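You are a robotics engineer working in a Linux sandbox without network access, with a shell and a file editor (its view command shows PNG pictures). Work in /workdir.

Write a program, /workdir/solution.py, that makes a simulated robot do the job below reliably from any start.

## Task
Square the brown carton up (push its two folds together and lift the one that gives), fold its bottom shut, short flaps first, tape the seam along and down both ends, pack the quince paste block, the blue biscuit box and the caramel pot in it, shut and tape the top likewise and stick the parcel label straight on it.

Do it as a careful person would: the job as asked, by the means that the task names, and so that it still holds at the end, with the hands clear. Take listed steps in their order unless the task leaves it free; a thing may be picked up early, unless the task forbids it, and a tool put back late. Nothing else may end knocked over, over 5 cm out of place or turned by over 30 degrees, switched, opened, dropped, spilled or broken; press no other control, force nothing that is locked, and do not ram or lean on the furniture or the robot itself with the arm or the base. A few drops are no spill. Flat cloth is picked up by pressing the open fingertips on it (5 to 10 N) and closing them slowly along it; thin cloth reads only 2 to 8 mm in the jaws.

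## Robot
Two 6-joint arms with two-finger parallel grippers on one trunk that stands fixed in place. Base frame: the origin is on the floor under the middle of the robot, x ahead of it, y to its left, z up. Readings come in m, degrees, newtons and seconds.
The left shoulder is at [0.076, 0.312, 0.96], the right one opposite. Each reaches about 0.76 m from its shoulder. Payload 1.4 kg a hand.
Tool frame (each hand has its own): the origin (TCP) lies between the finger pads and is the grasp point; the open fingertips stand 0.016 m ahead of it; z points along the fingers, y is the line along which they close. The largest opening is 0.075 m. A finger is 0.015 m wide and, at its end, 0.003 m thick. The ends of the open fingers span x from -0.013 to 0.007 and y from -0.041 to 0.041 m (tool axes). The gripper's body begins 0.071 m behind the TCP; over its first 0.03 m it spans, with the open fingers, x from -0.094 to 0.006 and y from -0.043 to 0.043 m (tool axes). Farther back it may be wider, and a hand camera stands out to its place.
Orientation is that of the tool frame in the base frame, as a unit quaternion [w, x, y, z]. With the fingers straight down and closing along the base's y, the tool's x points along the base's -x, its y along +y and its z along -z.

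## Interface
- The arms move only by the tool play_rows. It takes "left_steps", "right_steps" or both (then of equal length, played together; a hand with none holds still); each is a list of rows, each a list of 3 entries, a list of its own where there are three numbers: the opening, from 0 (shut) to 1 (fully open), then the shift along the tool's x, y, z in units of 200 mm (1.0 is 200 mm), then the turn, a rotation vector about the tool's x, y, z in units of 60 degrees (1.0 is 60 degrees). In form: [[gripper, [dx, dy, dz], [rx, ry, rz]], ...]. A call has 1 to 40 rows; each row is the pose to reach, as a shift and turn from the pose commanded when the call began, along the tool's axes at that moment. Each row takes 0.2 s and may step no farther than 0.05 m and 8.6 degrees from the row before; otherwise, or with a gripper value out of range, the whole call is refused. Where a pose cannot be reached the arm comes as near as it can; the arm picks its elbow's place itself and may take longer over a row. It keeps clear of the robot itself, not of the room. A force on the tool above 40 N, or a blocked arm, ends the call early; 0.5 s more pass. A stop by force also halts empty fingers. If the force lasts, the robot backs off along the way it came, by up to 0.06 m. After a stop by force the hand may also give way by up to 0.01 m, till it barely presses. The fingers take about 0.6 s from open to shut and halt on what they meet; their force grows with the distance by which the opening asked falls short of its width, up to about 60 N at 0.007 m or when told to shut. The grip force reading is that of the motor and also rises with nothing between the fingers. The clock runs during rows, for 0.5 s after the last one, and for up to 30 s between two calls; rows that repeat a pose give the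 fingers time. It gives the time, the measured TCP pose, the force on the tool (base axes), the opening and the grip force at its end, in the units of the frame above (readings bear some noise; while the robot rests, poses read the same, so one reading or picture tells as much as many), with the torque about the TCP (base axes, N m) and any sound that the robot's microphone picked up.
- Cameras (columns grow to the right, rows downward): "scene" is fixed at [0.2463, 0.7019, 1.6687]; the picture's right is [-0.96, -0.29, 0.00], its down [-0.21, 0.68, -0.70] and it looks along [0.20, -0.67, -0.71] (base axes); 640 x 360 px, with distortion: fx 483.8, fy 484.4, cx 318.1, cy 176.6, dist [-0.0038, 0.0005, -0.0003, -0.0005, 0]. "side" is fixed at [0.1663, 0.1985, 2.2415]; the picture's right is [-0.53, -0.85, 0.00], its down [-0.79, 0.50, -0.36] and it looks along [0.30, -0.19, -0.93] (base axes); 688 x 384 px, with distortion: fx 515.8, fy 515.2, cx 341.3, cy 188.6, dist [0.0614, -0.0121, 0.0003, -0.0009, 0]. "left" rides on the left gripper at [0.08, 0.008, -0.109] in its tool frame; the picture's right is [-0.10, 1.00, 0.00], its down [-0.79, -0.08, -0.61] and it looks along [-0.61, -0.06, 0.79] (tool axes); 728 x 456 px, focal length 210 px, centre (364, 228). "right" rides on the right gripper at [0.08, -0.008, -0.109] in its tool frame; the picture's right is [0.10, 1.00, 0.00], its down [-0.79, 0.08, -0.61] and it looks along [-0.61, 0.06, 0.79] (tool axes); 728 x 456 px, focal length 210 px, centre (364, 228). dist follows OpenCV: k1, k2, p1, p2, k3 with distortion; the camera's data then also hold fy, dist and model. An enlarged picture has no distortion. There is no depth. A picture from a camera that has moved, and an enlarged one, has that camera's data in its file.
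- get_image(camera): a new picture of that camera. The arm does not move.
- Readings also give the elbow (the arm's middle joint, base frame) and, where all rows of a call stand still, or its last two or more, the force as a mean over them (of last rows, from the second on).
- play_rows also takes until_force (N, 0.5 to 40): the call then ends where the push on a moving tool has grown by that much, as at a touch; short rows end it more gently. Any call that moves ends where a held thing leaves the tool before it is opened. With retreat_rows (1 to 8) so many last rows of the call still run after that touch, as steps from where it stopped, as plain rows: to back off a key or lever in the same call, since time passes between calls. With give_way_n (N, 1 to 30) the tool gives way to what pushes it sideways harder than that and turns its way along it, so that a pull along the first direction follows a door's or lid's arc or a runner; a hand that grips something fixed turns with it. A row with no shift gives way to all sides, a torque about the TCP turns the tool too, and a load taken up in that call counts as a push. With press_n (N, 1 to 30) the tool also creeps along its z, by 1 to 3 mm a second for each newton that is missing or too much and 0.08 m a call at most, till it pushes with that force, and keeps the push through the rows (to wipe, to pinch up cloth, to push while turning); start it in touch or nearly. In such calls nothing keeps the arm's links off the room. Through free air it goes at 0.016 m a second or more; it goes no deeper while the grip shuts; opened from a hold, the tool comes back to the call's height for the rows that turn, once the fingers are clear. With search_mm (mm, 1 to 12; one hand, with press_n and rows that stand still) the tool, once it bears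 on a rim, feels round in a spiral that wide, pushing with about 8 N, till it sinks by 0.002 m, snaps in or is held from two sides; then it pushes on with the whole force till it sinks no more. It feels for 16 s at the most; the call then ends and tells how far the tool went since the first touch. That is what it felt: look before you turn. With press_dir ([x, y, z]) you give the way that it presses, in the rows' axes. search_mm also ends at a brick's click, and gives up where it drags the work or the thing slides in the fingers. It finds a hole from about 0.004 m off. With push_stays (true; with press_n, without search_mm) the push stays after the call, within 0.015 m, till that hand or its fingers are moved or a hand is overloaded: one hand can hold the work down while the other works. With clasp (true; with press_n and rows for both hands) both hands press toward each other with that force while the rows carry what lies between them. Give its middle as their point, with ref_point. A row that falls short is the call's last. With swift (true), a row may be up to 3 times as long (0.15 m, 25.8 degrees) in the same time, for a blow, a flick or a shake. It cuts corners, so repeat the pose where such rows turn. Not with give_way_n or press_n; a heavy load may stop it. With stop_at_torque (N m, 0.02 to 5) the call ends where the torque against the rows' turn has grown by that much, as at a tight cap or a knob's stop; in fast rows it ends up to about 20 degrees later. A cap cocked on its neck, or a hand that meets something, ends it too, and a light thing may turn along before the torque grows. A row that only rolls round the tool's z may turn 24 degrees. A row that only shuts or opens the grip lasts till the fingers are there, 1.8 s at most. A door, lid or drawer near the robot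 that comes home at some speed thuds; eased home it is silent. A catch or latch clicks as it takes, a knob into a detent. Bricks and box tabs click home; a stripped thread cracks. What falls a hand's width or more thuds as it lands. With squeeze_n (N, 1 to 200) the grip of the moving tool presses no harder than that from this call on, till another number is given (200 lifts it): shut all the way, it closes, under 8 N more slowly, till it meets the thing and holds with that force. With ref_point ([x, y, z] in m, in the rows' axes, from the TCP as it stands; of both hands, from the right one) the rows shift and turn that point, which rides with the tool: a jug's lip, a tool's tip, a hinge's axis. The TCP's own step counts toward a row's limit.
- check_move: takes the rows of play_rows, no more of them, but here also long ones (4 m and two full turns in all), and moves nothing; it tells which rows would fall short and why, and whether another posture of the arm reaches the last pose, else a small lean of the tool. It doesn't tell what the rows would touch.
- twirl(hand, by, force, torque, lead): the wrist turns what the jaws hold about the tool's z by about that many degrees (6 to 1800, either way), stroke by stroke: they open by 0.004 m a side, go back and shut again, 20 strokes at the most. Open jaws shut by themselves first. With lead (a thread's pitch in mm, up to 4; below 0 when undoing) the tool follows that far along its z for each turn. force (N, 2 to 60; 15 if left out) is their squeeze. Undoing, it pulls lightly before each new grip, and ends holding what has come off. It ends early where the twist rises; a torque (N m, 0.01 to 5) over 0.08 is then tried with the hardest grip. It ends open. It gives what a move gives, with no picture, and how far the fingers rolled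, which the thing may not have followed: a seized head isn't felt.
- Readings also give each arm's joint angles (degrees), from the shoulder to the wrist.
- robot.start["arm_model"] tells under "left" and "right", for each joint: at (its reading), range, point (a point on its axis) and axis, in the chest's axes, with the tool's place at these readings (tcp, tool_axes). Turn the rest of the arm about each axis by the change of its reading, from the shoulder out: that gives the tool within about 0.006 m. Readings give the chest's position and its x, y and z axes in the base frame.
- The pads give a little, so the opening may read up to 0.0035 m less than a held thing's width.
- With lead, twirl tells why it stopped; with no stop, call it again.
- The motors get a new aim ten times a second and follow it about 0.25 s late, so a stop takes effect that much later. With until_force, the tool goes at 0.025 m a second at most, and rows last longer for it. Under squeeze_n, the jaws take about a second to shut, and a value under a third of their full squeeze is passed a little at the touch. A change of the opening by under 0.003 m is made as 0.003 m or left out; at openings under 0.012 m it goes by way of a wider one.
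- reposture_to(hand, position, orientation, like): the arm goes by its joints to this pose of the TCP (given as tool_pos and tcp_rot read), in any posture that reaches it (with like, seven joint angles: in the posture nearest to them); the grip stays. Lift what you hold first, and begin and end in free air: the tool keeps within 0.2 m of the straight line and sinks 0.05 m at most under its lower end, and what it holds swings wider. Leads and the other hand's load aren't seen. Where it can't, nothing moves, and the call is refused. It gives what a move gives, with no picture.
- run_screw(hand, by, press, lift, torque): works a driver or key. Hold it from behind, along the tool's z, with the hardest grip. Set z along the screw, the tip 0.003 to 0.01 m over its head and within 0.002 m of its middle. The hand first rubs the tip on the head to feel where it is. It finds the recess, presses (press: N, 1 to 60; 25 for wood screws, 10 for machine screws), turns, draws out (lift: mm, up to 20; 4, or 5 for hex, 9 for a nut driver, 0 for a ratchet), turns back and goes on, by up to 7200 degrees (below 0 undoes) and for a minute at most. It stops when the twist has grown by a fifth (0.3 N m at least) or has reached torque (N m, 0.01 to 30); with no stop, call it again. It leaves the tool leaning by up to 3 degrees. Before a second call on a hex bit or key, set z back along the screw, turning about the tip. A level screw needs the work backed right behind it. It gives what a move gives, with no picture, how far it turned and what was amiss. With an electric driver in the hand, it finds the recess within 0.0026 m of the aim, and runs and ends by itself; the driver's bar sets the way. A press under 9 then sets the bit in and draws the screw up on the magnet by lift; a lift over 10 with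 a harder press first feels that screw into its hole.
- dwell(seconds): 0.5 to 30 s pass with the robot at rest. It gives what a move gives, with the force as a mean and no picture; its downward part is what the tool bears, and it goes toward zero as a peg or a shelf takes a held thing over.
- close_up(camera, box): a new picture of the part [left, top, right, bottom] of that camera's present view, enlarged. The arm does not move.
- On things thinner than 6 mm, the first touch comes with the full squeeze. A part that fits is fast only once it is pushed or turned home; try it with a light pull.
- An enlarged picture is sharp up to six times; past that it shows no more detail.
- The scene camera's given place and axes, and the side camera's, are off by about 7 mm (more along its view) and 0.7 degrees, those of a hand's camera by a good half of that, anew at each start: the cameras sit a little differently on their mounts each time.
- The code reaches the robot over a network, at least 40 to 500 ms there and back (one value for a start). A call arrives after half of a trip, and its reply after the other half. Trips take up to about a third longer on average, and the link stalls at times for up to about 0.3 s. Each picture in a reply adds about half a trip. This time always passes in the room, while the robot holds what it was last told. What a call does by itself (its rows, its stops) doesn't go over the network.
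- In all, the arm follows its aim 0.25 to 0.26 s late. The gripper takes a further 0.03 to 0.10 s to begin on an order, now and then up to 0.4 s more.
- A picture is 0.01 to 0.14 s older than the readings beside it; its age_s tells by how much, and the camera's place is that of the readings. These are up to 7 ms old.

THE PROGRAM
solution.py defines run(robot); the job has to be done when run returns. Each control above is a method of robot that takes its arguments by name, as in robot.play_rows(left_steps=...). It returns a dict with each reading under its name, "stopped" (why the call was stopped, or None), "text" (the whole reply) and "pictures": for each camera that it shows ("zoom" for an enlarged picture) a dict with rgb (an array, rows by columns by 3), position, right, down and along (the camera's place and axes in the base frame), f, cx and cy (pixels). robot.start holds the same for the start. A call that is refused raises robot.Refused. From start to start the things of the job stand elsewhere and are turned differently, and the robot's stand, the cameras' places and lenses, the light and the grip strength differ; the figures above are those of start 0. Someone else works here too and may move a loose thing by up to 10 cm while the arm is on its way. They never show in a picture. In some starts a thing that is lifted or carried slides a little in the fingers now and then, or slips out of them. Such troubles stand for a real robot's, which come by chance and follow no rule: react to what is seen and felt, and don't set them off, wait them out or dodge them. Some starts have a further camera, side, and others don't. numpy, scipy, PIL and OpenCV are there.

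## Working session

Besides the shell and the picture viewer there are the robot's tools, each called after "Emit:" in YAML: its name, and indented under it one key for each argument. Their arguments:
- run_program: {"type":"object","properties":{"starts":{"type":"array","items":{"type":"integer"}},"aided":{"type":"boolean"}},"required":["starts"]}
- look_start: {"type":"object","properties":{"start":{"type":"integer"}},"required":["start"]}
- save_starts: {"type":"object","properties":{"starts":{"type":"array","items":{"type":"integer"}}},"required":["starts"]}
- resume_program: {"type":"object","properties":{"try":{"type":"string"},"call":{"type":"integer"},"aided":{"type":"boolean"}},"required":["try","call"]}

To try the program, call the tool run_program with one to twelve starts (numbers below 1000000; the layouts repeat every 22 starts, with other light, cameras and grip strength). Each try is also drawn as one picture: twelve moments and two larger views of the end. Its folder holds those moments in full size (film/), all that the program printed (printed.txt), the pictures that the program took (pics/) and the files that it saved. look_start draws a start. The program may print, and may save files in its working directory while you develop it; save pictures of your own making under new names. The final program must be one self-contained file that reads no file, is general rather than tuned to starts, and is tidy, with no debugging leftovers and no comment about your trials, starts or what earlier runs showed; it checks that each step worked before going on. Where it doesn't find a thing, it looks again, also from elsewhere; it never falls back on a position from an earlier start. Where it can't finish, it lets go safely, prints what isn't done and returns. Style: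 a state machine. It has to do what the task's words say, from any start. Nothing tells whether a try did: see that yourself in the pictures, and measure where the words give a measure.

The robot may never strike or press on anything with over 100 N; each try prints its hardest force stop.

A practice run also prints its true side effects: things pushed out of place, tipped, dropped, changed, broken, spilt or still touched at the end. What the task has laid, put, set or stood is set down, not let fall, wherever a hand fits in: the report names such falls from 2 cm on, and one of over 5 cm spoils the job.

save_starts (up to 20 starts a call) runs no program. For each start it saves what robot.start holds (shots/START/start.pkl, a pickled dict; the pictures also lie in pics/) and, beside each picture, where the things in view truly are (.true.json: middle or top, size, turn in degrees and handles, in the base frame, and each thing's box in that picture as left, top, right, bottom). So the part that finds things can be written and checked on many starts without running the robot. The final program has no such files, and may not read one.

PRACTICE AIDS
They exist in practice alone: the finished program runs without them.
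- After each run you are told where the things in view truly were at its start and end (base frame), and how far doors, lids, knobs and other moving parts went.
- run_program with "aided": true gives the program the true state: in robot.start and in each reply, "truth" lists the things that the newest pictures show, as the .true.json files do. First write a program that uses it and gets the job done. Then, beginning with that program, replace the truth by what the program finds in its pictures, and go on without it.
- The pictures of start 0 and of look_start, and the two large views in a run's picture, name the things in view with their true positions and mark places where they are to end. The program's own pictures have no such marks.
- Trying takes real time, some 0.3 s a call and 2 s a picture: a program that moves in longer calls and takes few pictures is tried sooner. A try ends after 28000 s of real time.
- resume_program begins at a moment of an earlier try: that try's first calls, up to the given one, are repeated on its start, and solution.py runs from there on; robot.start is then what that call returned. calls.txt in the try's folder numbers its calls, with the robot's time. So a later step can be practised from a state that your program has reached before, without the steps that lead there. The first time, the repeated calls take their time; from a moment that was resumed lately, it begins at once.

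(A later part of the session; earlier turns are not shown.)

```bash
cd /workdir/src; cat a_geometry.py b_rig.py c_models.py
```

```text
import collections
import itertools
import math
import re

import cv2
import numpy as np
from scipy.optimize import least_squares
from scipy.spatial.transform import Rotation

# ================================================================ geometry
# Lengths are in metres and angles in degrees; a pose is a 4 x 4 matrix.

X, Y, Z = np.eye(3)
HANDS = ("left", "right")


class Trouble(Exception):
    """A step did not have its effect; the state machine looks again and decides."""


def sind(a):
    return math.sin(math.radians(a))


def cosd(a):
    return math.cos(math.radians(a))


def vec(*a):
    return np.array(a, float)


def norm(v):
    return float(np.linalg.norm(v))


def unit(v):
    return np.asarray(v, float) / norm(v)


def cross(a, b):
    return vec(a[1] * b[2] - a[2] * b[1], a[2] * b[0] - a[0] * b[2], a[0] * b[1] - a[1] * b[0])


def spin(v):
    """The rotation matrix of a rotation vector in degrees."""
    return cv2.Rodrigues(np.radians(np.asarray(v, float)))[0]


def rot(axis, degrees):
    return spin(unit(axis) * degrees)


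def rotvec(R):
    return np.degrees(Rotation.from_matrix(R).as_rotvec())


def angle_between(A, B):
    return math.degrees(math.acos(min(1.0, max(-1.0, (np.sum(A[:3, :3] * B[:3, :3]) - 1) / 2))))


def pose(p=(0, 0, 0), R=None):
    T = np.eye(4)
    T[:3, 3] = p
    if R is not None:
        T[:3, :3] = R
    return T


def placed(x, y, z, yaw):
    return pose((x, y, z), rot(Z, yaw))


def inv(T):
    return pose(-T[:3, :3].T @ T[:3, 3], T[:3, :3].T)


def apply(T, p):
    return np.asarray(p, float) @ T[:3, :3].T + T[:3, 3]


def shifted(T, d):
    return pose(T[:3, 3] + d, T[:3, :3])


def turned(T, axis, degrees, about):
    R = rot(axis, degrees)
    return pose(about + R @ (T[:3, 3] - about), R @ T[:3, :3])


def blend(A, B, s):
    return pose(A[:3, 3] + s * (B[:3, 3] - A[:3, 3]), A[:3, :3] @ spin(s * rotvec(A[:3, :3].T @ B[:3, :3])))


def aim(z, x):
    """Tool axes with the fingers along z and the camera's side as near to x as can be."""
    z = unit(z)
    x = unit(x - np.dot(x, z) * z)
    return np.column_stack([x, cross(z, x), z])


def wrap(a, period=360.0):
    return (a + period / 2) % period - period / 2


def heading(v):
    return math.degrees(math.atan2(v[1], v[0]))


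def toward(degrees, pitch=0.0):
    """The direction with this heading, pitched down."""
    return vec(cosd(degrees) * cosd(pitch), sind(degrees) * cosd(pitch), -sind(pitch))


# ================================================================ arm kinematics

LIMITS = np.array([[-148, 173], [-88, 118], [25, 175], [-88, 88], [2, 178], [-118, 118]], float)
UPPER_ARM, FOREARM, WRIST_LINK = 0.264, vec(0.245, 0, 0.06), 0.074
WRIST_IN_TOOL = vec(-0.044, 0, -0.1663)
TOOL_AT_ZERO = np.column_stack([-Z, Y, X])
TIP = vec(0, 0, 0.016)
STRAIGHT_EDGE = vec(0.006, 0, 0.016)                       # the fingertips' corner on the camera's side
MOTOR_GIVE = np.degrees(1 / vec(80, 80, 80, 10, 10, 10))   # degrees for a newton metre, seen in the readings
GEAR_GIVE = vec(0.05, 0.05, 0.05, 0.5, 0.5, 0.5)           # the same behind the readings
MOST_BEND = 38                                             # a hand that is held farther off its command counts as blocked
STRETCHED, FADING = vec(0.493, 0.515), vec(0, 0.6)         # an arm's shift along itself fades as it stretches to these lengths
HAND_MIDDLE, BORNE = vec(-0.03, 0, -0.1), vec(0, 24, 12, 9, 13, 9)


def side_of(hand):
    return 1 if hand == "left" else -1


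def arm_base(hand):
    return vec(0.06, 0.3 * side_of(hand), 0.96)


def chain(hand, q):
    """A point on each joint's axis, the axes, and the tool's pose at joint angles q."""
    s = side_of(hand)
    R = spin((0, 0, -s * q[0]))
    across = R[:, 1]
    shoulder = arm_base(hand) + 0.02 * R[:, 0]
    elbow = shoulder + R @ spin((0, q[1], 0)) @ (UPPER_ARM * Z)
    joint = elbow + R @ spin((0, q[1] + q[2] - 90, 0)) @ FOREARM
    R = R @ spin((0, q[1] + q[2] + q[3] - 90, 0))
    wrist, swing = joint + WRIST_LINK * R[:, 0], s * R[:, 2]
    R = R @ spin((0, 0, s * (q[4] - 90))) @ spin((-s * q[5], 0, 0)) @ TOOL_AT_ZERO
    points = np.array([arm_base(hand), shoulder, elbow, joint, wrist, wrist])
    axes = np.array([-s * Z, across, across, across, swing, -s * R[:, 2]])
    return points, axes, pose(wrist - R @ WRIST_IN_TOOL, R)


def forward(hand, q):
    return chain(hand, q)[2]


def levers(hand, q, point):
    """How a point of the tool moves for a radian of each joint; one row a joint."""
    points, axes, T = chain(hand, q)
    return np.cross(axes, apply(T, point) - points)


def inverse(hand, T, shift=np.zeros(3)):
    """Joint angles for a tool pose, with the arm's foot shifted; beyond the arm's length the elbow's angle falls below its limit."""
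    s = side_of(hand)
    w = apply(T, WRIST_IN_TOOL) - arm_base(hand) - shift
    yaw = heading(w)
    M = spin((0, 0, -yaw)) @ T[:3, :3] @ TOOL_AT_ZERO.T
    pitch = math.atan2(-M[2, 0], M[0, 0])
    swing = math.asin(max(-1.0, min(1.0, M[1, 0])))
    roll = math.atan2(-M[1, 2], M[1, 1])
    r = math.hypot(w[0], w[1]) - 0.02 - WRIST_LINK * math.cos(pitch)
    h = w[2] + WRIST_LINK * math.sin(pitch)
    fore, length = norm(FOREARM), math.hypot(r, h)
    lost = FADING * (shift @ (r * toward(yaw) + h * Z)) / length
    length += np.interp(length, STRETCHED - lost, lost)
    stretch = (length ** 2 - UPPER_ARM ** 2 - fore ** 2) / (2 * UPPER_ARM * fore)
    bend = math.acos(max(-1.0, min(1.0, stretch)))
    q2 = math.atan2(r, h) - math.atan2(fore * math.sin(bend), UPPER_ARM + fore * math.cos(bend))
    q3 = bend + math.atan2(FOREARM[2], FOREARM[0])
    q = np.degrees([0, q2, q3, pitch - q2 - q3 + math.pi / 2, s * swing + math.pi / 2, -s * roll])
    q[0], q[3] = -s * yaw, wrap(q[3])
    q[2] -= 100 * max(0.0, stretch - 1)
    return q


def sag(hand, q):
    """How far the arm's weight turns the joints beyond their readings."""
    return -GEAR_GIVE * BORNE * levers(hand, q, HAND_MIDDLE)[:, 2]


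def at_point(p, R, point=TIP):
    """The tool pose with these axes that has its given point at p."""
    return pose(np.asarray(p, float) - R @ point, R)


# ================================================================ pictures


class View:
    """A picture with its camera's place; maps between pixels and the base frame."""

    def __init__(self, picture, camera):
        self.camera, self.joints, self.colours = camera, None, None
        self.rgb = np.ascontiguousarray(picture["rgb"])
        axes = np.column_stack([picture["right"], picture["down"], picture["along"]])
        self.T = self.seat = pose(picture["position"], Rotation.from_matrix(axes).as_matrix())
        self.f = vec(picture["f"], picture.get("fy", picture["f"]))
        self.c = vec(picture["cx"], picture["cy"]) - 0.5
        if picture.get("dist") is not None:
            K = np.array([[self.f[0], 0, self.c[0]], [0, self.f[1], self.c[1]], [0, 0, 1]])
            self.rgb = cv2.undistort(self.rgb, K, np.asarray(picture["dist"], float))

    def project(self, p):
        q = (np.asarray(p, float) - self.T[:3, 3]) @ self.T[:3, :3]
        return q[..., :2] / np.maximum(q[..., 2:], 1e-3) * self.f + self.c


# ================================================================ moving the arms


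class Rig:
    """Both arms, moved by the poses that the hands truly have in the base frame."""

    def __init__(self, robot):
        self.robot, self.now, self.heard = robot, {}, []
        self.note(robot.start)
        self.cameras = list(robot.start["pictures"])
        self.offset = {h: np.zeros(6) for h in HANDS}           # true joint angles less their readings
        self.shift = {h: np.zeros(3) for h in HANDS}            # true places of the arms' feet less the given ones
        self.mount = {c: np.eye(4) for c in self.cameras}       # corrections of the cameras' places
        self.sent = {h: self.read_pose(h) for h in HANDS}       # the commanded pose, as the robot has it
        self.cmd = dict(self.sent)                              # the same, as a true pose
        self.width = {h: min(0.075, self.opening(h)) for h in HANDS}
        self.load = {h: None for h in HANDS}
        self.astray = set(HANDS)
        self.table_tones = {c: [] for c in self.cameras}

    # ---- readings

    def note(self, reply):
        self.now.update({k: v for k, v in reply.items() if k != "pictures"})
        self.heard += re.findall(r"rip|snap|thud", " ".join(re.findall(r"heard.*", reply["text"])))
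        return reply

    def joints(self, hand):
        return np.delete(self.now[hand + "_joint angles"], 2)

    def opening(self, hand):
        return self.now[hand + "_opening"]

    def read_pose(self, hand):
        return pose(self.now[hand + "_tool_pos"], forward(hand, self.joints(hand))[:3, :3])

    def hand_at(self, hand, true_angles):
        points, _, T = chain(hand, true_angles)
        arm, shift = points[3] - points[1], self.shift[hand]
        return shifted(T, shift - np.interp(norm(arm), STRETCHED, FADING) * (shift @ unit(arm)) * unit(arm))

    def true_pose(self, hand, q):
        return self.hand_at(hand, q + self.offset[hand] + sag(hand, q))

    def tool(self, hand):
        """Where the hand truly is."""
        q = self.joints(hand)
        strain = np.clip(inverse(hand, self.sent[hand]) - q, -30, 30)
        return self.true_pose(hand, q - strain * GEAR_GIVE / MOTOR_GIVE)

    # ---- from true poses to commands

    def motors(self, hand, T):
        q = inverse(hand, T, self.shift[hand])
        return q - self.offset[hand] - sag(hand, q)

    def room(self, hand, T):
        """Degrees left to the nearest joint limit."""
        q = self.motors(hand, T)
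        return float(np.minimum(q - LIMITS[:, 0], LIMITS[:, 1] - q).min())

    def eased(self, hand, T, point=TIP, margin=3.0):
        """The reachable pose that has the point where T has it and is turned least from T."""
        if self.room(hand, T) >= margin:
            return T
        low, high, goal = LIMITS[:, 0] + margin, LIMITS[:, 1] - margin, apply(T, point)
        start = np.clip(self.motors(hand, T), low + 0.1, high - 0.1)
        error = self.offset[hand] + sag(hand, start)

        def misfit(q):
            S = self.hand_at(hand, q + error)
            return np.r_[3000 * (apply(S, point) - goal), 40 * (S - T)[:3, :3].ravel()]
        return self.true_pose(hand, least_squares(misfit, start, bounds=(low, high), xtol=1e-4, ftol=1e-5).x)

    def comfort(self, hand, *poses):
        """The least room at these poses; below three degrees it falls with the turn that makes a pose reachable."""
        return min(max(self.room(hand, T), 3 - 3 * angle_between(T, self.eased(hand, T))) for T in poses)

    def order(self, hand, T, force=None, point=TIP, margin=3.0):
        """The command that makes the soft arm rest at T, bearing its load, while its point pushes with this force."""
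        T = self.eased(hand, T, point, margin)
        loads = [l for l in (self.load[hand], None if force is None else (force, point)) if l is not None]
        if not loads:
            return T
        q = self.motors(hand, T)
        bend = (MOTOR_GIVE + GEAR_GIVE) * sum(levers(hand, q + self.offset[hand], p) @ f for f, p in loads)
        q = q + bend / max(1, abs(bend[1:4].sum()) / MOST_BEND)
        return self.true_pose(hand, np.clip(q, LIMITS[:, 0] + 1, LIMITS[:, 1] - 1))

    def command(self, hand, T):
        return forward(hand, self.motors(hand, self.eased(hand, T, margin=0.5)))

    # ---- moves

    def play(self, paths, widths=None, carrying=False, **options):
        """Plays a list of poses for each hand, one a row; a stop, a shortfall or the loss of what is carried is trouble."""
        count = max(len(p) for p in paths.values())
        plan = []
        for i in range(count):
            row = {}
            for h, path in paths.items():
                T = path[min(i, len(path) - 1)]
                w = (widths or {}).get(h, self.width[h])
                row[h] = (T, self.command(h, T), w if np.isscalar(w) else w[min(i, len(w) - 1)])
            plan.append(row)
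        while plan:
            plan = self.within_steps(plan)
            part = plan[:40]
            rows = {h + "_steps": [self.row(h, *row[h][1:]) for row in part] for h in part[0]}
            reply = self.note(self.robot.play_rows(**rows, **options))
            stop = reply["stopped"]
            short = [h for h in HANDS if any(k.startswith(h + " hand out of reach") for k in reply)]
            last = re.search(r"(?:stopped in|arm can:) row (\d+)", reply["text"])
            done = min(int(last.group(1)), len(part)) if last else len(part)
            idle = {h: (self.cmd[h], self.sent[h], self.width[h]) for h in HANDS if h not in part[0]}
            for h, reached in part[done - 1].items():
                self.cmd[h], self.sent[h], self.width[h] = reached
            for h in HANDS if stop else short:      # a stop takes the force off both hands, also off one that stood still
                self.sent[h], self.cmd[h] = self.read_pose(h), self.true_pose(h, self.joints(h))
                self.astray.add(h)
            if short:
                raise Trouble(f"the {short[0]} hand can't get there")
            if stop and (carrying or "left the tool" not in stop):
                raise Trouble(stop)
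            plan = [{**idle, **row} for row in plan[done - 1:]] if stop else plan[done:]

    def within_steps(self, plan):
        """Adds rows where a step would be too long."""
        at, out = {h: (self.cmd[h], self.sent[h]) for h in plan[0]}, []
        for row in plan:
            n = self.steps({h: at[h][1] for h in row}, {h: row[h][1] for h in row}, 0.049, 8.4)
            out += [{h: (blend(at[h][0], T, k / n), blend(at[h][1], S, k / n), w) for h, (T, S, w) in row.items()} for k in range(1, n)]
            out.append(row)
            at = row
        return out

    def row(self, hand, S, width):
        D = inv(self.sent[hand]) @ S
        return [float(np.clip(width / 0.075, 0, 1)), (D[:3, 3] / 0.2).tolist(), (rotvec(D[:3, :3]) / 60).tolist()]

    @staticmethod
    def steps(at, to, step, turn):
        return max(1, math.ceil(max(max(norm(to[h][:3, 3] - at[h][:3, 3]) / step, angle_between(at[h], to[h]) / turn) for h in to)))

    def go(self, *stages, step=0.03, turn=7.0, widths=None, **options):
        """Moves in straight lines through stages, each {hand: pose}, with "width": {hand: w} to work the jaws along."""
        hands = [h for h in HANDS if any(h in stage for stage in stages)]
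        at, width = {h: self.cmd[h] for h in hands}, {h: (widths or {}).get(h, self.width[h]) for h in hands}
        paths, jaws = {h: [] for h in hands}, {h: [] for h in hands}
        for stage in stages:
            to = {h: stage.get(h, at[h]) for h in hands}
            n = self.steps(at, to, step, turn)
            for h in hands:
                w = stage.get("width", {}).get(h, width[h])
                paths[h] += [blend(at[h], to[h], k / n) for k in range(1, n + 1)]
                jaws[h] += list(np.linspace(width[h], w, n + 1)[1:])
                width[h] = w
            at = to
        self.play(paths, jaws, **options)

    def move(self, hand, *poses, width=None, **options):
        self.go(*({hand: T} for T in poses), widths=None if width is None else {hand: width}, **options)

    def swing(self, hand, targets, step=0.04, turn=7.5):
        """Rows that go by the joints from the commanded pose through the targets."""
        path, a = [], self.motors(hand, self.cmd[hand])
        for B in targets:
            b, share = self.motors(hand, self.eased(hand, B, margin=0.5)), np.linspace(0, 1, 21)
            fine = [self.true_pose(hand, a + (b - a) * s) for s in share]
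            cost = np.cumsum([0] + [max(norm(P[:3, 3] - Q[:3, 3]) / step, angle_between(P, Q) / turn) for P, Q in zip(fine, fine[1:])])
            marks = np.linspace(0, cost[-1], max(1, math.ceil(cost[-1])) + 1)[1:]
            path += [self.true_pose(hand, a + (b - a) * s) for s in np.interp(marks, cost, share)]
            a = b
        return path

    def travel(self, widths=None, carrying=False, **ways):
        """Moves the named hands through free air, by their joints, to a pose or through a list of them."""
        for h in self.astray & set(ways):
            self.sync(h)
        self.play({h: self.swing(h, w if isinstance(w, list) else [w]) for h, w in ways.items()}, widths, carrying)

    def sync(self, hand):
        """An absolute move to where the hand is meant to be, after which the commanded pose is known again."""
        q = np.clip(self.motors(hand, self.cmd[hand]), LIMITS[:, 0] + 2, LIMITS[:, 1] - 2)
        S = forward(hand, q)
        x, y, z, w = Rotation.from_matrix(S[:3, :3]).as_quat()
        try:
            self.note(self.robot.reposture_to(hand=hand, position=S[:3, 3].tolist(), orientation=[w, x, y, z], like=np.insert(q, 2, 0).tolist()))
        except self.robot.Refused:
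            return
        self.sent[hand], self.cmd[hand] = S, self.true_pose(hand, q)
        self.astray.discard(hand)

    def settle(self, point=TIP, within=0.002, **goals):
        """Adds to the command what the joints' friction has left undone."""
        for _ in range(3):
            off = {h: apply(T, point) - apply(self.tool(h), point) for h, T in goals.items()}
            stage = {h: shifted(self.cmd[h], d) for h, d in off.items() if within < norm(d) < 0.025}
            if not stage:
                break
            self.go(stage)

    def jaws(self, squeeze=None, rows=2, **widths):
        self.play({h: [self.cmd[h]] * rows for h in widths}, widths, **({"squeeze_n": squeeze} if squeeze else {}))

    def wait(self, seconds):
        self.note(self.robot.dwell(seconds=seconds))

    # ---- pictures

    def view(self, reply, camera, name):
        view = View(reply["pictures"][name], camera)
        if camera in HANDS:
            view.joints = self.joints(camera)
            view.seat = inv(forward(camera, view.joints)) @ view.T
        view.T = (self.tool(camera) if camera in HANDS else np.eye(4)) @ self.mount[camera] @ view.seat
        if name == camera and len(self.table_tones[camera]) < 9:
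            self.table_tones[camera].append(table_tone(view.rgb))
        view.colours = colours_of(view.rgb, np.median(self.table_tones[camera], axis=0))
        return view

    def look(self, camera):
        return self.view(self.note(self.robot.get_image(camera=camera)), camera, camera)

    def zoom(self, whole, point, radius):
        """An enlarged picture of the part of a view that shows a ball."""
        height, width = whole.colours.shape
        half = min(0.5, radius / norm(point - whole.T[:3, 3]) * whole.f[1] / height) * vec(width, height)
        middle = np.clip(whole.project(point), half, vec(width, height) - half)
        reply = self.robot.close_up(camera=whole.camera, box=[*(middle - half).tolist(), *(middle + half).tolist()])
        return self.view(self.note(reply), whole.camera, "zoom")

# ================================================================ the things

TABLE = 0.74
OTHER, TOP, CARDBOARD, WHITE, DARK, RED, BLUE, AMBER, UNSEEN = range(9)   # colours; TOP is the table's


def on_table(x):
    return placed(x[0], x[1], TABLE, x[2])


def prism(outline, low, high):
    return np.array([(x, y, z) for z in (low, high) for x, y in outline])


def oblong(length, width, x=0.0, y=0.0):
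    return [(x + a * length / 2, y + b * width / 2) for a, b in ((1, 1), (-1, 1), (-1, -1), (1, -1))]


def disc(radius, x=0.0, y=0.0):
    return [(x + radius * cosd(a), y + radius * sind(a)) for a in range(0, 360, 18)]


class Kind:
    """What a thing looks like: convex bodies over its place on the table, its colours, the one that tells it, and its white face."""

    def __init__(self, bodies, colours, telling, period, face=None, around=(TOP,)):
        self.bodies, self.colours, self.telling, self.period, self.face, self.around = bodies, colours, telling, period, face, around
        self.size = np.ptp(np.concatenate(bodies), axis=0)

    def at(self, T):
        parts = [([apply(T, body) for body in self.bodies], self.colours, self.around)]
        if self.face is not None:
            parts.append(([apply(T, self.face)], (WHITE,), (OTHER, CARDBOARD, RED, BLUE, AMBER)))
        return parts


QUINCE, BISCUITS, POT, GUN, LABEL, FLAT = "quince paste block", "biscuit box", "caramel pot", "tape gun", "label", "flat carton"
GOODS = (QUINCE, BISCUITS, POT)
ON_SIDE = {name: name + " on its side" for name in (QUINCE, BISCUITS)}
KINDS = {
    QUINCE: Kind([prism(oblong(0.099, 0.051), 0.001, 0.035)], (RED, WHITE, CARDBOARD), RED, 180, prism(oblong(0.072, 0.039), 0.0355, 0.036)),
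    BISCUITS: Kind([prism(oblong(0.110, 0.050), 0, 0.042)], (BLUE, WHITE), BLUE, 180, prism(oblong(0.110, 0.050), 0.0415, 0.042)),
    POT: Kind([prism(disc(0.0262), 0, 0.048)], (WHITE, AMBER, CARDBOARD, RED, OTHER), WHITE, 10, prism(disc(0.0266), 0.0375, 0.048)),
    GUN: Kind([prism(oblong(0.125, 0.022, -0.091, -0.017), 0.014, 0.044), prism(disc(0.055, 0.0325, 0.0075), 0.004, 0.054)], (RED, AMBER), RED, 360),
    LABEL: Kind([prism(oblong(0.114, 0.076), 0.0748, 0.075)], (WHITE,), WHITE, 180, around=(TOP, DARK)),
    ON_SIDE[QUINCE]: Kind([prism(oblong(0.099, 0.035), 0.001, 0.051)], (RED, WHITE, CARDBOARD), RED, 180),
    ON_SIDE[BISCUITS]: Kind([prism(oblong(0.110, 0.042), 0, 0.050)], (BLUE, WHITE), BLUE, 180),
}

# The carton's frame lies in the middle of the squared tube: x from bottom to top, y from the right wall
# to the left one, z from the front wall, which lies on the table at first, to the back wall.

LONG, SHORT, HIGH, CARD = 0.21, 0.14, 0.101, 0.0035
FLAP, SLOT = 0.071, 0.004
WALLS = ("front", "left", "back", "right")
FLAPS = [(wall, end) for end in ("bottom", "top") for wall in WALLS]
BOX_CORNERS = np.array(list(itertools.product((-0.5, 0.5), repeat=3)))


def wall_frame(wall, square=90.0):
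    """Middle of a wall's inner face, its direction round the tube, its outward normal and its length."""
    up, foot = vec(0, -cosd(square), sind(square)), vec(0, 0, -SHORT / 2)
    if wall in ("front", "back"):
        return (foot, Y, -Z, LONG) if wall == "front" else (foot + SHORT * up, Y, Z, LONG)
    s = 1 if wall == "left" else -1
    return foot + s * LONG / 2 * Y + SHORT / 2 * up, up, s * vec(0, sind(square), cosd(square)), SHORT


def flap_frame(wall, end, angle, square=90.0):
    """Middle of a flap's hinge, the hinge's direction, the way to its edge, its outer normal and its width."""
    middle, along, out, length = wall_frame(wall, square)
    axis = X if end == "top" else -X
    hinge = middle + out * CARD / 2 + axis * (HIGH / 2 - (0 if length == LONG else 0.004))
    c, s = cosd(angle), sind(angle)
    return hinge, along, c * axis - s * out, c * out + s * axis, length - 2 * SLOT


def panels(T, square, flaps):
    """The corners of the four walls and the eight flaps."""
    boards = []
    for wall in WALLS:
        middle, along, out, length = wall_frame(wall, square)
        boards.append(middle + out * CARD / 2 + BOX_CORNERS @ [length * along, (HIGH - (0 if length == LONG else 0.008)) * X, CARD * out])
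    for wall, end in FLAPS:
        hinge, along, way, normal, width = flap_frame(wall, end, flaps.get((wall, end), 0.0), square)
        boards.append(hinge + way * FLAP / 2 + BOX_CORNERS @ [width * along, FLAP * way, CARD * normal])
    return list(apply(T, np.array(boards)))


FLAT_TO_TUBE = pose((0, SHORT / 2, SHORT / 2 + CARD))
KINDS[FLAT] = Kind(panels(FLAT_TO_TUBE, 2.0, {}), (CARDBOARD,), CARDBOARD, 180)


def lying(x):
    """The boards of the tube that lies at (x, y, yaw) with its corner at an angle."""
    return panels(on_table(x) @ FLAT_TO_TUBE, x[3], {})


def rim_frame(x, legs):
    """The middle of the standing carton's rim, with x along the seam; with legs it stands on open flaps."""
    return placed(x[0], x[1], TABLE + HIGH + (FLAP if legs else CARD / 2), x[2])


def standing(x, legs):
    """The boards of the carton that stands at (x, y, heading), then its corner's angle and its four upper flaps'."""
    tube = pose((cosd(x[3]) * SHORT / 2, 0, -HIGH / 2), np.column_stack([Z, X, Y]))
    flaps = {(wall, "top"): angle for wall, angle in zip(WALLS, x[4:])}
    flaps.update({(wall, "bottom"): 0.0 if legs else 90.0 for wall in WALLS})
    return panels(rim_frame(x, legs) @ tube, x[3], flaps)


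# The gun's own frame lies in the middle of the roller: x from the handle to the roller, y toward the blade.

ROLLER = 0.012
GUN_ON_TABLE = pose((0.1415, -0.0505, 0.029))
GUN_GRIP = pose((-0.2, 0.0335, 0), aim(rot(Y, -28) @ -Z, -X))
HANDLE_END = np.array([vec(-0.274, 0.0325, 0) + np.multiply(corner, vec(0.0185, 0.006, 0.013) + 0.0054 * unit(way))
                       for corner in itertools.product((-1, 1), repeat=3) for way in itertools.product((0, 1), repeat=3) if any(way)])
ROLL_RIM = np.array([(-0.109 - 0.055 * cosd(a), 0.058 + 0.055 * sind(a), -0.0215) for a in np.linspace(25, 50, 9)])


def gun_at(x, z, rise):
    """The gun upright over the seam, in the rim frame; its handle rises from the way to the near end."""
    handle = sind(rise) * Z - cosd(rise) * X
    return pose((x, 0, z), np.column_stack([-handle, cross(Y, handle), -Y]))


# ---- clearances


def hand_balls(width):
    """The gripper and its camera as balls (x, y, z, radius) in the tool frame."""
    balls = []
    for z in (0.013, 0.005, -0.006, -0.02, -0.038, -0.06):
        depth = (TIP[2] - z) / 0.087
        r = 0.002 + 0.009 * depth
        for x in np.linspace(0.006 - r, r - 0.011 - 0.081 * depth, 2 + int(4 * depth)):
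            balls += [(x, s * (width / 2 + r), z, r) for s in (-1, 1)]
    balls += [(x, y, -0.087, 0.017) for x in np.linspace(-0.08, -0.008, 4) for y in (-0.03, 0, 0.03)]
    balls += [(x, 0, -0.12, 0.007) for x in np.linspace(0, 0.06, 5)]
    return np.array(balls + [(-0.044, 0, -0.125, 0.034), (-0.044, 0, -0.166, 0.04), (0.08, 0, -0.112, 0.016)])


OPEN_HAND, SHUT_HAND = hand_balls(0.075), hand_balls(0.0)
CARTON_BALLS = vec(*[(x, y, z, 0.004) for x in np.linspace(-LONG / 2, LONG / 2, 13) for y in np.linspace(-SHORT / 2, SHORT / 2, 9)
                     for z in (-0.028, -0.098) if abs(x) == LONG / 2 or abs(y) == SHORT / 2])


def block(T, middle, size):
    """An obstacle: the map into its own frame and its half sizes."""
    return inv(T @ pose(middle)), vec(*size) / 2


TABLE_TOP = block(np.eye(4), (0, 0, TABLE - 0.1), (3, 3, 0.2))
ROBOT_BODY = block(np.eye(4), (0, 0, 0.44), (0.33, 1.2, 0.88))


def clearance(T, balls, blocks):
    """The least gap between the balls of a thing at T and the blocks."""
    gaps = [1.0]
    for into, half in blocks:
        d = np.abs(apply(into @ T, balls[:, :3])) - half
        gaps.append((np.linalg.norm(np.maximum(d, 0), axis=1) + np.minimum(d.max(1), 0) - balls[:, 3]).min())
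    return min(gaps)
```

```bash
cd /workdir/src; cat f_scene.py j_tape.py x8.py
```

```text
# ================================================================ what is known of the table

HOME = {"left": vec(-8, -20, 109, 57, 63, -14), "right": vec(-24, -24, 104, 63, 58, -30)}
UPRIGHT, ONE_FOLDED, FOLDED, SHUT = (0, 0, 0, 0), (50, 86, 0, 86), (50, 86, 50, 86), (90, 90, 90, 90)
FLAP_STATES = (UPRIGHT, (0, 60, 0, 60), (22, 80, 0, 84), ONE_FOLDED, FOLDED, SHUT)


def near(place, spot, distance, degrees):
    return norm(place[:2] - spot[:2]) < distance and abs(wrap(place[2] - spot[2])) < degrees


class Scene:
    """The places of the things and the carton's state, as last seen."""

    def __init__(self, rig):
        self.rig, self.places, self.overview, self.edges = rig, {}, None, None
        self.tube = None                      # the lying carton: x, y, yaw, corner
        self.box, self.legs = None, True      # the standing one: x, y, heading, corner, four flaps
        self.gun_home = None                  # where the gun belongs
        self.gun_away = False
        self.put_back = dict.fromkeys(HANDS)  # for a hand that carries something, what sets that down again

    def survey(self, postures):
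        views, self.places = calibrate(self.rig, postures)
        self.overview = next(view for view in views if view.camera == "scene")
        flat = self.places.pop(FLAT)
        self.tube = vec(flat[0], flat[1], wrap(flat[2], 180), 2.0)
        bare = cv2.morphologyEx(np.uint8(top_view(views, TABLE)[TOP] > 0.5), cv2.MORPH_OPEN, np.ones((5, 5)))
        _, parts, sizes, _ = cv2.connectedComponentsWithStats(bare)
        cells = GRID[parts == 1 + np.argmax(sizes[1:, cv2.CC_STAT_AREA])]
        self.edges = cv2.convexHull(cells.astype(np.float32))

    def support(self, point):
        """How far a point lies inside the table's edge."""
        return cv2.pointPolygonTest(self.edges, (float(point[0]), float(point[1])), True)

    def home(self, *hands):
        self.rig.travel(**{h: self.rig.true_pose(h, HOME[h]) for h in hands or HANDS})

    def views(self, point, radius, hands=HANDS):
        return [self.rig.zoom(self.overview, point, radius)] + [self.rig.look(h) for h in hands]

    # ---- loose things

    def see(self, name, views, *other_looks):
        """Updates a thing's place from the views; returns the one of its looks that fits best, or None."""
        others = {other: place for other, place in self.places.items() if other not in (name, *other_looks)}
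        found = {look: find(views, look, others.values(), self.places.get(look)) for look in (name, *other_looks)}
        look = max(found, key=lambda look: found[look][1])
        if found[look][0] is None:
            return None
        self.places = {**others, look: found[look][0]}
        return look

    def approach(self, name, hand, width, way, within=0.012):
        """Brings the hand near a thing and makes sure that this is still where it was seen, from afar if the hand hides it."""
        known = self.places[name]
        self.rig.travel({hand: width}, **{hand: way})
        hidden = not self.see(name, self.views(on_table(known)[:3, 3] + 0.05 * Z, 0.18, [hand]))
        if hidden:
            self.rig.travel(**{hand: way[0]})
            self.seek(name)
        print('   approach', name, hidden, fm((self.places[name] - known) * (1000, 1000, 1)))
        if norm((self.places[name] - known)[:2]) > within:
            raise Trouble(f"the {name} has moved")
        if hidden:
            self.rig.travel(**{hand: way})

    def seek(self, name, *other_looks):
        """Looks for a thing with all cameras, from one posture after another."""
        self.home()
        views = []
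        for q in [None, *POSTURES[[6, 0, 3, 5, 4]]]:
            if q is not None:
                self.rig.travel(**{h: self.rig.true_pose(h, q) for h in HANDS})
            views += [self.rig.look(camera) for camera in self.rig.cameras]
            if self.see(name, views, *other_looks):
                return self.home()
        self.home()
        raise Trouble(f"the {name} is not to be seen")

    def goods(self, but=None):
        """The goods that lie flat on the table."""
        return [name for name in GOODS if name in self.places and name != but]

    def obstacles(self, but=None):
        blocks = []
        for name, place in self.places.items():
            T, corners = on_table(place), np.concatenate(KINDS[name].bodies)
            if name == LABEL:
                T = on_table((*place[:2], wrap(place[2], 180)))
                blocks.append(block(T, (0.026, 0, 0.037), (0.122, 0.12, 0.075)))
            if name != but:
                blocks.append(block(T, (corners.min(0) + corners.max(0)) / 2, KINDS[name].size))
        return blocks

    # ---- the carton

    def fit_carton(self, views, expected):
        """The lying tube's or the standing carton's values near the expected ones, and how well the pictures agree."""
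        if len(expected) == 4:
            x, votes = fit(views, lambda x: [(lying(x), (CARDBOARD,), (TOP,))], expected, (0.025, 0.025, 9, 10), (30, 15, 8, 4, 3))
        else:
            x, votes = fit(views, lambda x: [(standing(x, self.legs), (CARDBOARD,), (TOP, WHITE))], expected,
                           (0.02, 0.02, 8, 3, 8, 8, 8, 8), (30, 15, 8, 4, 3))
        return x, agreement(votes[0])

    def carton_views(self, hands=HANDS, wider=0.0):
        if self.box is None:
            return self.views(apply(on_table(self.tube), (0, 0, 0.05)), 0.22 + wider, hands)
        return self.views(self.rim()[:3, 3] - 0.04 * Z, 0.19 + wider, hands)

    def find_carton(self):
        """Sees where the carton is and how far it is folded; returns the views."""
        known = self.tube if self.box is None else self.box
        shapes = [known] + ([vec(*known[:3], corner) for corner in (2, 45, 90)] if self.box is None else
                            [vec(*known[:4], *flaps) for flaps in FLAP_STATES if abs(flaps[1] - known[5::2].mean()) < 45])
        self.home()
        views = self.carton_views()
        for attempt, posture in enumerate([None, None, *POSTURES[[8, 1, 4]]]):
            if posture is not None:
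                self.rig.travel(**{h: self.rig.true_pose(h, posture) for h in HANDS})
            if attempt:
                views = self.carton_views(wider=0.13) + views[1:]
            moves = itertools.product(*[np.arange(-0.12, 0.13, 0.04)] * 2, (-25, 0, 25)) if attempt else [(0, 0, 0)]
            fits = [(*self.fit_carton(views[:3], shape + np.pad(move, (0, len(shape) - 3))), shape is known) for move in moves for shape in shapes]
            x, share = self.fit_carton(views, max(fits, key=lambda f: f[1] + 0.04 * f[2])[0])
            if share > (0.7 if attempt else 0.85):
                self.tube, self.box = (x, None) if self.box is None else (None, x)
                self.share = share, attempt
                if posture is not None:
                    self.home()
                return views
        raise Trouble("the carton is not to be seen")

    def confirm_carton(self, hands):
        """Makes sure, while these hands are on their way to it, that the carton is where it was seen."""
        known = self.tube if self.box is None else self.box
        seen, _ = self.fit_carton(self.carton_views(hands), known)
        print('   confirm', fm((seen - known)[:3] * (1000, 1000, 1)), '%.2f' % _)
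        if norm((seen - known)[:2]) > 0.012 or abs(seen[2] - known[2]) > 6:
            raise Trouble("the carton has moved")

    def rim(self):
        return rim_frame(self.box, self.legs)


# ================================================================ taping

RIDING = ROLLER + CARD / 2
GUN_BALLS = vec((0, 0, 0, 0.03), (-0.014, 0.02, 0, 0.028), (-0.109, 0.058, 0, 0.06))


def over_seam(x, y, z, toward_heading, pitch):
    return at_point((x, y, z), aim(toward(toward_heading, pitch), -Z), STRAIGHT_EDGE)


def taping_spot(scene):
    """Where both hands can work on the carton, clear of the feeder and well on the table.

    Only at one distance and bearing from its shoulder can the right arm lead the gun from the far wall to the near one."""
    rig, blocks = scene.rig, scene.obstacles(GUN)
    distance, bearing = (0.39, -28) if scene.legs else (0.442, -26)

    def spot(azimuth, nearer):
        return vec(*(arm_base("right") + rig.shift["right"] + (distance - nearer) * toward(azimuth))[:2], azimuth + bearing)

    def merit(x):
        W = rim_frame(x, scene.legs)
        left = rig.comfort("left", W @ on_left_flap(90), W @ over_seam(-0.055, 0, 0, -12, 50))
        gap = min(clearance(W @ gun_at(0.14, -0.045, 80), GUN_BALLS, blocks),
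                  clearance(rig.order("right", W @ flap_pinch(42), -8 * Z), SHUT_HAND, [ROBOT_BODY]) - 0.012,
                  *(clearance(T, CARTON_BALLS, blocks) for T in slide_way(scene, x)))
        bars_label = not scene.legs and not label_grasp(scene, x)
        return min(10, 9 + left / 3, 200 * (scene.support(x) - 0.075), 400 * gap - 3) - abs(x[1] + 0.18) - 5 * bars_label
    return spot(*max(itertools.product(range(0, 37, 2), (0, 0.01, 0.02)), key=lambda way: merit(spot(*way)) - 90 * way[1]))


class Gun:
    """The tape gun in the right hand; moves put its roller at (x, z) over the seam, with the handle at a rise."""

    def __init__(self, scene):
        self.scene, self.rig = scene, scene.rig
        self.mending = min(scene.box[[4, 6]]) > 70      # some tape is on already, and the roller makes no sound on that
        self.grip, self.bias, self.W = GUN_GRIP, np.zeros(3), scene.rim()

    def within_reach(self, place):
        """This place or, if the arm can't take the gun there with the proper grip, one nearer to the shoulder."""
        way = toward(heading(arm_base("right") - place))
        places = [place + distance * way for distance in np.arange(0, 0.25, 0.01)]
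        return next((x for x in places if self.rig.comfort("right", on_table(x) @ GUN_ON_TABLE @ GUN_GRIP) > (-21 if x is places[0] else 0)), place)

    def grasp(self, goal=None):
        """Takes the handle as nearly with the proper grip as the arm can where the gun lies, or else at its goal."""
        def choose(place):
            S = on_table(place if goal is None else goal)
            return on_table(place), inv(S) @ self.rig.eased("right", S @ GUN_ON_TABLE @ GUN_GRIP)
        return take(self.scene, "right", GUN, choose, 0.022, 200)[1]

    def leave(self, place, G):
        """Lowers or slides the gun to a place, lets go of it and sees how it lies."""
        rig, scene, P = self.rig, self.scene, on_table(place) @ G
        rig.move("right", shifted(P, -0.002 * Z), step=0.008)
        rig.jaws(right=0.055)
        rig.move("right", shifted(P, 0.05 * Z), rig.eased("right", shifted(P, 0.16 * Z)), step=0.02)
        scene.places[GUN] = place
        if not scene.see(GUN, [rig.look("right")]):
            scene.seek(GUN)

    def fetch(self):
        rig, scene = self.rig, self.scene
        G, place = self.grasp(), scene.places[GUN]
        if scene.gun_home is None or not near(place, scene.gun_home, 0.035, 20):
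            scene.gun_home = place
        scene.gun_away = True
        if not near(self.within_reach(place), place, 0.005, 1):
            self.leave(self.within_reach(place), G)
            self.grasp()
        scene.put_back["right"] = self.put_back
        rig.load["right"] = (4.5 * Z, apply(inv(GUN_GRIP), (-0.115, 0.05, 0)))
        rig.move("right", *[rig.order("right", shifted(rig.tool("right"), up * Z)) for up in (0.03, 0.1, 0.2)], step=0.02, carrying=True)
        self.follow()

    def follow(self, *axes):
        """Sees how the gun has slid and swung in the jaws and, along the given axes, where the shut carton stands."""
        view, T = self.rig.look("right"), self.rig.tool("right") @ inv(GUN_GRIP)
        fits = [fit([view], lambda x: [([apply(T, HANDLE_END + x)], (RED,), (OTHER, TOP, WHITE, CARDBOARD, BLUE))],
                    np.zeros(3), (0.015, 0.003, 0.015), (*wide, 15, 8, 4, 3)) for wide in ((), (50, 30))]
        slid, votes = max(fits, key=lambda found: agreement(found[1][0]))
        rim, beyond = (view.project(apply(T, ROLL_RIM + (slid[0], 0, z))) for z in (0, -0.001))
        scale = np.linalg.norm(beyond - rim, axis=1)
        roll = -0.001 * edge_near(view, rim, (beyond - rim) / scale[:, None], 18, (AMBER,), (OTHER, TOP, WHITE, CARDBOARD))[0] / scale
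        roller = 1.8 * (np.nanmedian(roll) if np.isfinite(roll).sum() > 4 else 0) - 0.95 * slid[2]
        swing = math.degrees((roller - slid[2]) / HANDLE_END[:, 0].mean())
        print(' slid', fm(1000 * slid, 1), np.isfinite(roll).sum(), '%.1f a%.0f' % (1000 * roller, swing), votes, end='')
        if agreement(votes[0]) < 0.4:
            raise Trouble("the gun has slipped")
        self.grip = inv(pose((slid[0], 0, roller), rot(Y, swing))) @ GUN_GRIP
        if abs(swing) > 15:
            raise Trouble("the gun has swung in the jaws")
        return self.sight(view, sum(axes)) if axes else None

    def sight(self, view, axes):
        """How far the carton is seen to stand off its supposed place, which is corrected along the axes."""
        boards = apply(inv(self.scene.rim()), standing(self.scene.box, self.scene.legs))
        x, _ = fit([view], lambda x: [(list(apply(self.W @ pose(x[:3], spin(x[3:])), boards)), (CARDBOARD,), (TOP, WHITE))],
                   np.zeros(6), (0.015, 0.015, 0.008, 1.5, 1.5, 4), (20, 12, 6, 3, 3))
        off = apply(pose(x[:3], spin(x[3:])), self.roller()) - self.roller()
        print(' box', fm(1000 * off), _, end='')
        if norm(off) > 0.03:
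            raise Trouble("the carton has moved")
        self.W = self.W @ pose(off * axes)
        return off

    def order(self, x, z, rise, push=(0, 0), aside=0.0):
        T, roller = self.W @ shifted(gun_at(x, z, rise), self.bias + aside * Y) @ self.grip, inv(self.grip)[:3, 3]
        return self.rig.order("right", T, self.W[:3, :3] @ vec(push[0], 0, push[1]), roller, 1.5)

    def roller(self):
        return (inv(self.W) @ self.rig.tool("right") @ inv(self.grip))[:3, 3]

    def to(self, x, z, rise, push=(0, 0), tries=1, step=0.006, **others):
        """Moves the roller and learns from where it gets to; along a push, the carton decides where that is."""
        for _ in range(tries):
            self.rig.go({"right": self.order(x, z, rise, push), **others}, step=step, turn=3, carrying=True)
            off = vec(x, 0, z) - self.roller()
            if off[::2] @ np.sign(push) < -0.014:
                raise Trouble("the carton gives way under the roller")
            off *= (not push[0], 1, not push[1])
            print(' %.0f,%.0f' % (1000 * x, 1000 * z) + fm(1000 * self.roller()) + str(self.rig.heard.count('rip')), end='')
            self.bias = np.clip(self.bias + 0.7 * off, -0.035, 0.035)
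            if np.abs(off).max() < 0.004:
                break

    def tape_wall(self, x, heights, rise, forces, **others):
        """Presses ever harder on an end wall till the tape is heard to rip off its roll, then rolls it on through the heights."""
        before, inward = self.rig.heard.count("rip"), vec(-np.sign(x), 0)
        for force in forces:
            self.to(x, heights[0], rise, force * inward, **others)
            if self.rig.heard.count("rip") > before or self.mending and force >= 4:
                break
        else:
            raise Trouble("the tape doesn't stick")
        for more in (1.5, 2.5):
            for z in heights:
                self.to(x, z, rise, np.clip(force + more, 4, forces[-1]) * inward, tries=3)
            if self.mending or self.rig.heard.count("rip") > before + 2:
                break

    def put_back(self):
        rig, scene, home = self.rig, self.scene, self.scene.gun_home
        place, G = self.within_reach(home), GUN_ON_TABLE @ self.grip
        rig.travel(carrying=True, right=rig.order("right", shifted(on_table(place) @ G, 0.16 * Z)))
        rig.move("right", rig.order("right", shifted(on_table(place) @ G, 0.02 * Z)), step=0.02, carrying=True)
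        rig.load["right"] = scene.put_back["right"] = None
        self.leave(place, G)
        if not near(place, home, 0.005, 1):
            self.leave(home, self.grasp(home))
        scene.gun_away = not near(scene.places[GUN], home, 0.025, 15)


def hold_seam(scene, force):
    """Presses both long flaps shut with a left fingertip on either side of the seam."""
    rig, W = scene.rig, scene.rim()

    def holding(z, down, ahead=0.0):
        return rig.order("left", W @ over_seam(-0.055, 0, z, -12, 50), ahead * W[:3, 0] - down * Z, STRAIGHT_EDGE)
    arrive(scene, {"left": 0.066}, left=holding(0.05, 0))
    rig.go(*[{"left": holding(z, down), "width": {"left": width}} for z, down, width in
             ((0.034, 0, 0.06), (0.03, 6, 0.052), (0.022, 12, 0.044), (0.012, 16, 0.036), (0.002, force, 0.03))], step=0.008, turn=4)
    print('   hold', fm(1000 * apply(inv(W) @ rig.tool('left'), STRAIGHT_EDGE)))
    return lambda ahead, z=0.002, down=force: holding(z, down, ahead)


def lay_tape(scene, gun, holding):
    """Rolls the tape up the far wall, along the seam and down the near wall, and cuts it."""
    rig, W, end = scene.rig, scene.rim(), LONG / 2 + CARD + ROLLER
    gun.W, rig.heard = W, []

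    def anchor(z, down=0.0, x=0.0, y=0.058, back=0.0):
        return rig.order("left", W @ over_seam(x, y, z, -55, 32), -down * Z - back * W[:3, 0], STRAIGHT_EDGE)

    def roll_top(*places):
        for x in places:
            gun.to(x, RIDING, np.interp(x, (-0.09, 0.02, 0.045, 0.08), (45, 71, 82, 76)), (0, -11))
    rig.move("right", gun.order(0.15, 0.03, 64), gun.order(0.14, -0.04, 80), step=0.02)
    gun.follow(X, Y, Z)
    gun.to(0.13, -0.044, 80, tries=3)
    gun.tape_wall(end, (-0.044, -0.03, -0.014), 80, (4, 6, 8), left=holding(6))
    gun.W = gun.W @ pose((gun.roller()[0] - end) / 2 * X)
    gun.to(end, -0.012, 80, (-1, 0), step=0.012, left=holding(0))
    gun.to(0.124, 0.022, 78, tries=2)
    gun.to(0.097, 0.022, 76, tries=3)
    roll_top(0.095, 0.08, 0.06, 0.045)
    rig.move("left", holding(0, down=2), holding(0, 0.03, 0), anchor(0.04, x=-0.08, y=0.09), step=0.015)
    rig.move("left", anchor(0.03), anchor(0.002), anchor(0.002, 16), width=0, step=0.015)
    gun.follow(Y)
    roll_top(0.02, -0.01, -0.04, -0.07, -0.089)
    gun.W = shifted(gun.W, np.clip(gun.roller()[2] - RIDING, -0.008, 0.008) * Z)
    gun.bias = vec(-0.003, gun.bias[1] / 2, -0.006)
    gun.to(-0.1, 0.02, 45, step=0.012)
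    nearer = np.clip(gun.follow(Y)[0], -0.007, 0)
    gun.W = gun.W @ pose(nearer * X)
    gun.to(-0.129, 0.018, 45)
    gun.to(-0.126, -0.032, 44, tries=2)
    gun.tape_wall(-end, (-0.032, -0.016, -0.035, -0.05), 44, (0.8, 2.5, 4, 5.5, 7), left=anchor(0.002, 18, back=3))
    rig.heard = []
    for rise in (52, 58, 64, 70):
        gun.to(-end, -0.05, rise, (4.5, 0))
        if "snap" in rig.heard:
            break
    rig.go({"right": gun.order(-0.15, -0.04, 55), "left": anchor(0.002)}, {"right": gun.order(-0.14, 0.03, 45), "left": anchor(0.03)},
           {"left": anchor(0.06, x=-0.05, y=0.14)}, step=0.02)
    rig.move("right", gun.order(0, 0.04, 45, aside=-0.15))


def tape_seam(scene):
    """Fetches the gun, tapes the seam while the left hand holds it shut, and puts the gun back."""
    gun = Gun(scene)
    gun.fetch()
    scene.rig.travel(carrying=True, right=gun.order(0.12, 0.03, 50, aside=-0.15))
    gun.follow()
    holding = hold_seam(scene, 14 if gun.mending else 23)
    scene.box[4:] = SHUT
    lay_tape(scene, gun, holding)
    print()
    gun.put_back()


def taped(scene, views):
    """Whether the pictures show tape all along the seam and down the near end."""
    W, near = scene.rim(), -LONG / 2 - CARD
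    places = [(x, CARD / 2) for x in np.linspace(-0.092, 0.092, 10)] + [(near, z) for z in (-0.012, -0.028)]
    shares = []
    for x, z in places:
        patch = apply(W, [[(x, y, z) for y in np.linspace(-0.012, 0.012, 7)]])
        facing = [view for view in views if z > 0 or apply(inv(W), view.T[:3, 3])[0] < near - 0.06]
        shares.append(max((np.mean(colour_at(view, view.project(patch)) == AMBER) for view in facing), default=0))
    print('   taped', fm(shares, 1))
    return min(shares) > 0.5
import builtins
LOG=open('log.txt','w',buffering=1)
def print(*a,**k): builtins.print(*a,**k,file=LOG)
say=builtins.print
def report(job):
    scene,rig=job.scene,job.rig; th=rig.robot.fresh
    try:
        if scene.box is None: tube_err(scene,'  ',scene.share[0])
        else: box_err(scene,'  ',scene.share[0])
        if scene.share[1]: print('   (wide search %d)'%scene.share[1])
        if scene.box is not None:
            b,z,_=true_box(th,scene.box[2]); F=placed(b[0],b[1],z,b[2])
            if job.done and job.done[-1] in GOODS:
                print('   goods',*[n[0]+fm(1000*apply(inv(F),t['centre']))+'y%.0f t%.0f'%(wrap(t['yaw']-b[2],180),t['tilt']) for n in job.done if n in GOODS for t in [rig.robot.th.get(TRUE_NAME[n])] if t])
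            if 'top taped' in job.done and 'parcel label' in th:
                t=th['parcel label']; print('   true label',fm(1000*apply(inv(F),t['centre'])),'yaw%.0f'%wrap(t['yaw']+90-b[2],180),'tilt',t['tilt'],fm(1000*(vec(*t['foot_top_z'])-z)))
    except Exception as e: print('   report failed',repr(e))
class Stop(Exception): pass
def run(robot):
    scene,rig,extra=begin(robot)
    job=Job.__new__(Job); job.rig,job.scene,job.done,job.tries=rig,scene,[],collections.Counter(); state='survey'; trail=[]
    job.spot=None
    if extra: state,job.done,job.tries=extra[:3]; job.spot=extra[3] if len(extra)>3 else None if scene.box is None else scene.box[:3].copy()
    job.taping_spot=extra[4] if extra and len(extra)>4 else job.spot
    if 'INSPECT' in TRACE: state='inspect'
    if 'S84' in TRACE: scene.box[4:]=0,84,0,84
    if RESUME and abs(robot.start['t']-rig.now['t'])>15:
        rig.note(robot.start); rig.astray=set(HANDS)
        for h in HANDS: rig.sent[h],rig.cmd[h],rig.width[h]=rig.read_pose(h),rig.true_pose(h,rig.joints(h)),rig.opening(h)
        rig.look('scene'); rig.look('left')
        for n in GOODS:
            if n in scene.places and TRUE_NAME[n] in rig.robot.th: scene.places[n]=true_place(rig.robot.th,n)
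    tracing=[False]; _play=Rig.play
    def play(self,*a,**k):
        try: _play(self,*a,**k)
        finally:
            if tracing[0] in ('square','drag','stand') and scene.box is None:
                T,sq,fl=true_carton(rig); F=T@inv(FLAT_TO_TUBE); lf=apply(F,(0,.175,0)); rf=apply(F,vec(0,-.035,CARD)+SHORT*vec(0,-cosd(sq),sind(sq)))
                print('  @%d'%rig.robot.n,'lf',fm(1000*(lf-TABLE*Z)),'yaw%.0f sq%.0f tilt%.0f rz%.0f'%(heading(F[:3,0]),sq,math.degrees(math.acos(min(1,F[2,2]))),1000*(rf[2]-TABLE)),'l',fm(1000*(apply(rig.tool('left'),TIP)-lf)),'r',fm(1000*(apply(rig.tool('right'),TIP)-rf)),'o%.0f'%(1000*rig.opening('right')),*[fm(rig.now[h+'_wrist_force']) for h in HANDS],'lean',*['%.0f'%math.degrees(math.asin(rig.tool(h)[1,2])) for h in HANDS])
            elif tracing[0] and scene.box is None:
                n=rig.robot.n; print('  @%d'%n,*[k[0]+fm(true_place(rig.robot.th,k)*(1000,1000,1)) for k in GOODS],fm(1000*apply(rig.tool('left'),STRAIGHT_EDGE)),fm(rig.now['left_wrist_force']))
            if tracing[0]=='turn':
                n=rig.robot.n; rig.zoom(scene.overview,vec(.44,-.1,.9),0.25); T,sq,fl=true_carton(rig)
                print('  @%d'%n,fm(1000*T[:3,3]),fm(T[:3,0],2),*[h[0]+''.join(fm(1000*apply(inv(T)@rig.tool(h),(0,s*rig.opening(h)/2,.016))) for s in (-1,1)) for h in HANDS])
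            elif tracing[0] and scene.box is not None:
                n=rig.robot.n; rig.robot.fresh={}; save_views([rig.zoom(scene.overview,scene.rim()[:3,3],0.17)],'z%03d'%n,dict(rig.robot.fresh))
                try:
                    t,z,tilt=true_box(rig.robot.fresh,scene.box[2]); F=inv(placed(t[0],t[1],z,t[2]))
                    print('  @%d'%n,fm(t*(1000,1000,1,1,1,1,1,1)),'tilt%.0f'%tilt,*[h[0]+fm(1000*apply(F@rig.tool(h),STRAIGHT_EDGE))+'o%.0f'%(1000*rig.opening(h)) for h in HANDS],fm(rig.now['left_wrist_force']))
                except Exception as e: print('  @%d'%n,repr(e))
    Rig.play=play; _go=Rig.go
    def go(self,*st,**k):
        if tracing[0] and 'split' in TRACE:
            m=3 if tracing[0]=='turn' else 1
            for i in range(0,len(st),m): _go(self,*st[i:i+m],**k)
        else: _go(self,*st,**k)
    Rig.go=go
    drops=[t for t in TRACE if t.startswith('D:')]; _tape=tape_seam
    def dropping(scene):
        if not drops:
            if 'ONLY' in TRACE: raise Stop()
            return _tape(scene)
        d=[float(a) for a in drops.pop(0).split(':')[1:]]; job.tries.clear(); print('DROP',d)
        gun=Gun(scene); gun.fetch(); path=rig.swing('right',[gun.order(0.12,0.03,50,aside=-0.15)])
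        rig.play({'right':path[:max(1,int(len(path)*d[0]))]})
        if len(d)>1: rig.move('right',gun.order(d[1],0.075,55,aside=d[4]),gun.order(d[1],d[2],d[3],aside=d[4]))
        rig.jaws(right=0.05); rig.wait(1.5); rig.jaws(right=0); raise Trouble('dropped')
    globals()['tape_seam']=dropping
    def wrap_state(name):
        f=getattr(job,name)
        def g():
            if name=='inspect' and 'inspect' in STOP_AT and trail: raise Stop()
            if name!='inspect':
                tries=job.tries.copy(); tries[name,len(job.done)]-=1
                if scene.overview is not None: mark(scene,'%s%d'%(name,rig.robot.n),(name,job.done,tries,job.spot,job.taping_spot))
                if name in STOP_AT and trail: raise Stop()
                trail.append(name)
            tracing[0]=name in TRACE and name
            try: r=f()
            except (Trouble,robot.Refused) as e:
                trail.append('!%d[%s]'%(rig.robot.n,str(e)[:60])); status(rig,'\n   at trouble'); save_views([rig.look('scene')],'t%03d'%rig.robot.n,dict(rig.robot.th)); show_truth(rig); raise
            if name=='inspect': report(job)
            if name in ('survey','clear','recover'): things(scene,'  ')
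            return r
        setattr(job,name,g)
    for n,f in list(Job.__dict__.items()):
        if callable(f) and n not in ('__init__','work','let_go','unpacked','tried','reach','at_spot','forget'): wrap_state(n)
    try: job.work(state)
    except Stop: pass
    except Exception: traceback.print_exc(file=LOG); trail.append('CRASH')
    if 'PEEK' in TRACE and 'labelled' in job.done:
        try:
            s=np.sign(scene.overview.T[1,3]+0.15)
            for k in range(2):
                shove(scene,vec(0.46,-0.1*s*0-0.05,s*(28,55)[k])); scene.find_carton()
        except Exception as e: print('peek',repr(e)); job.let_go()
        scene.carton_views()
    say(' '.join(t for t in trail if t[0] in '!C') or 'smooth run',len(trail),len(job.done))
```

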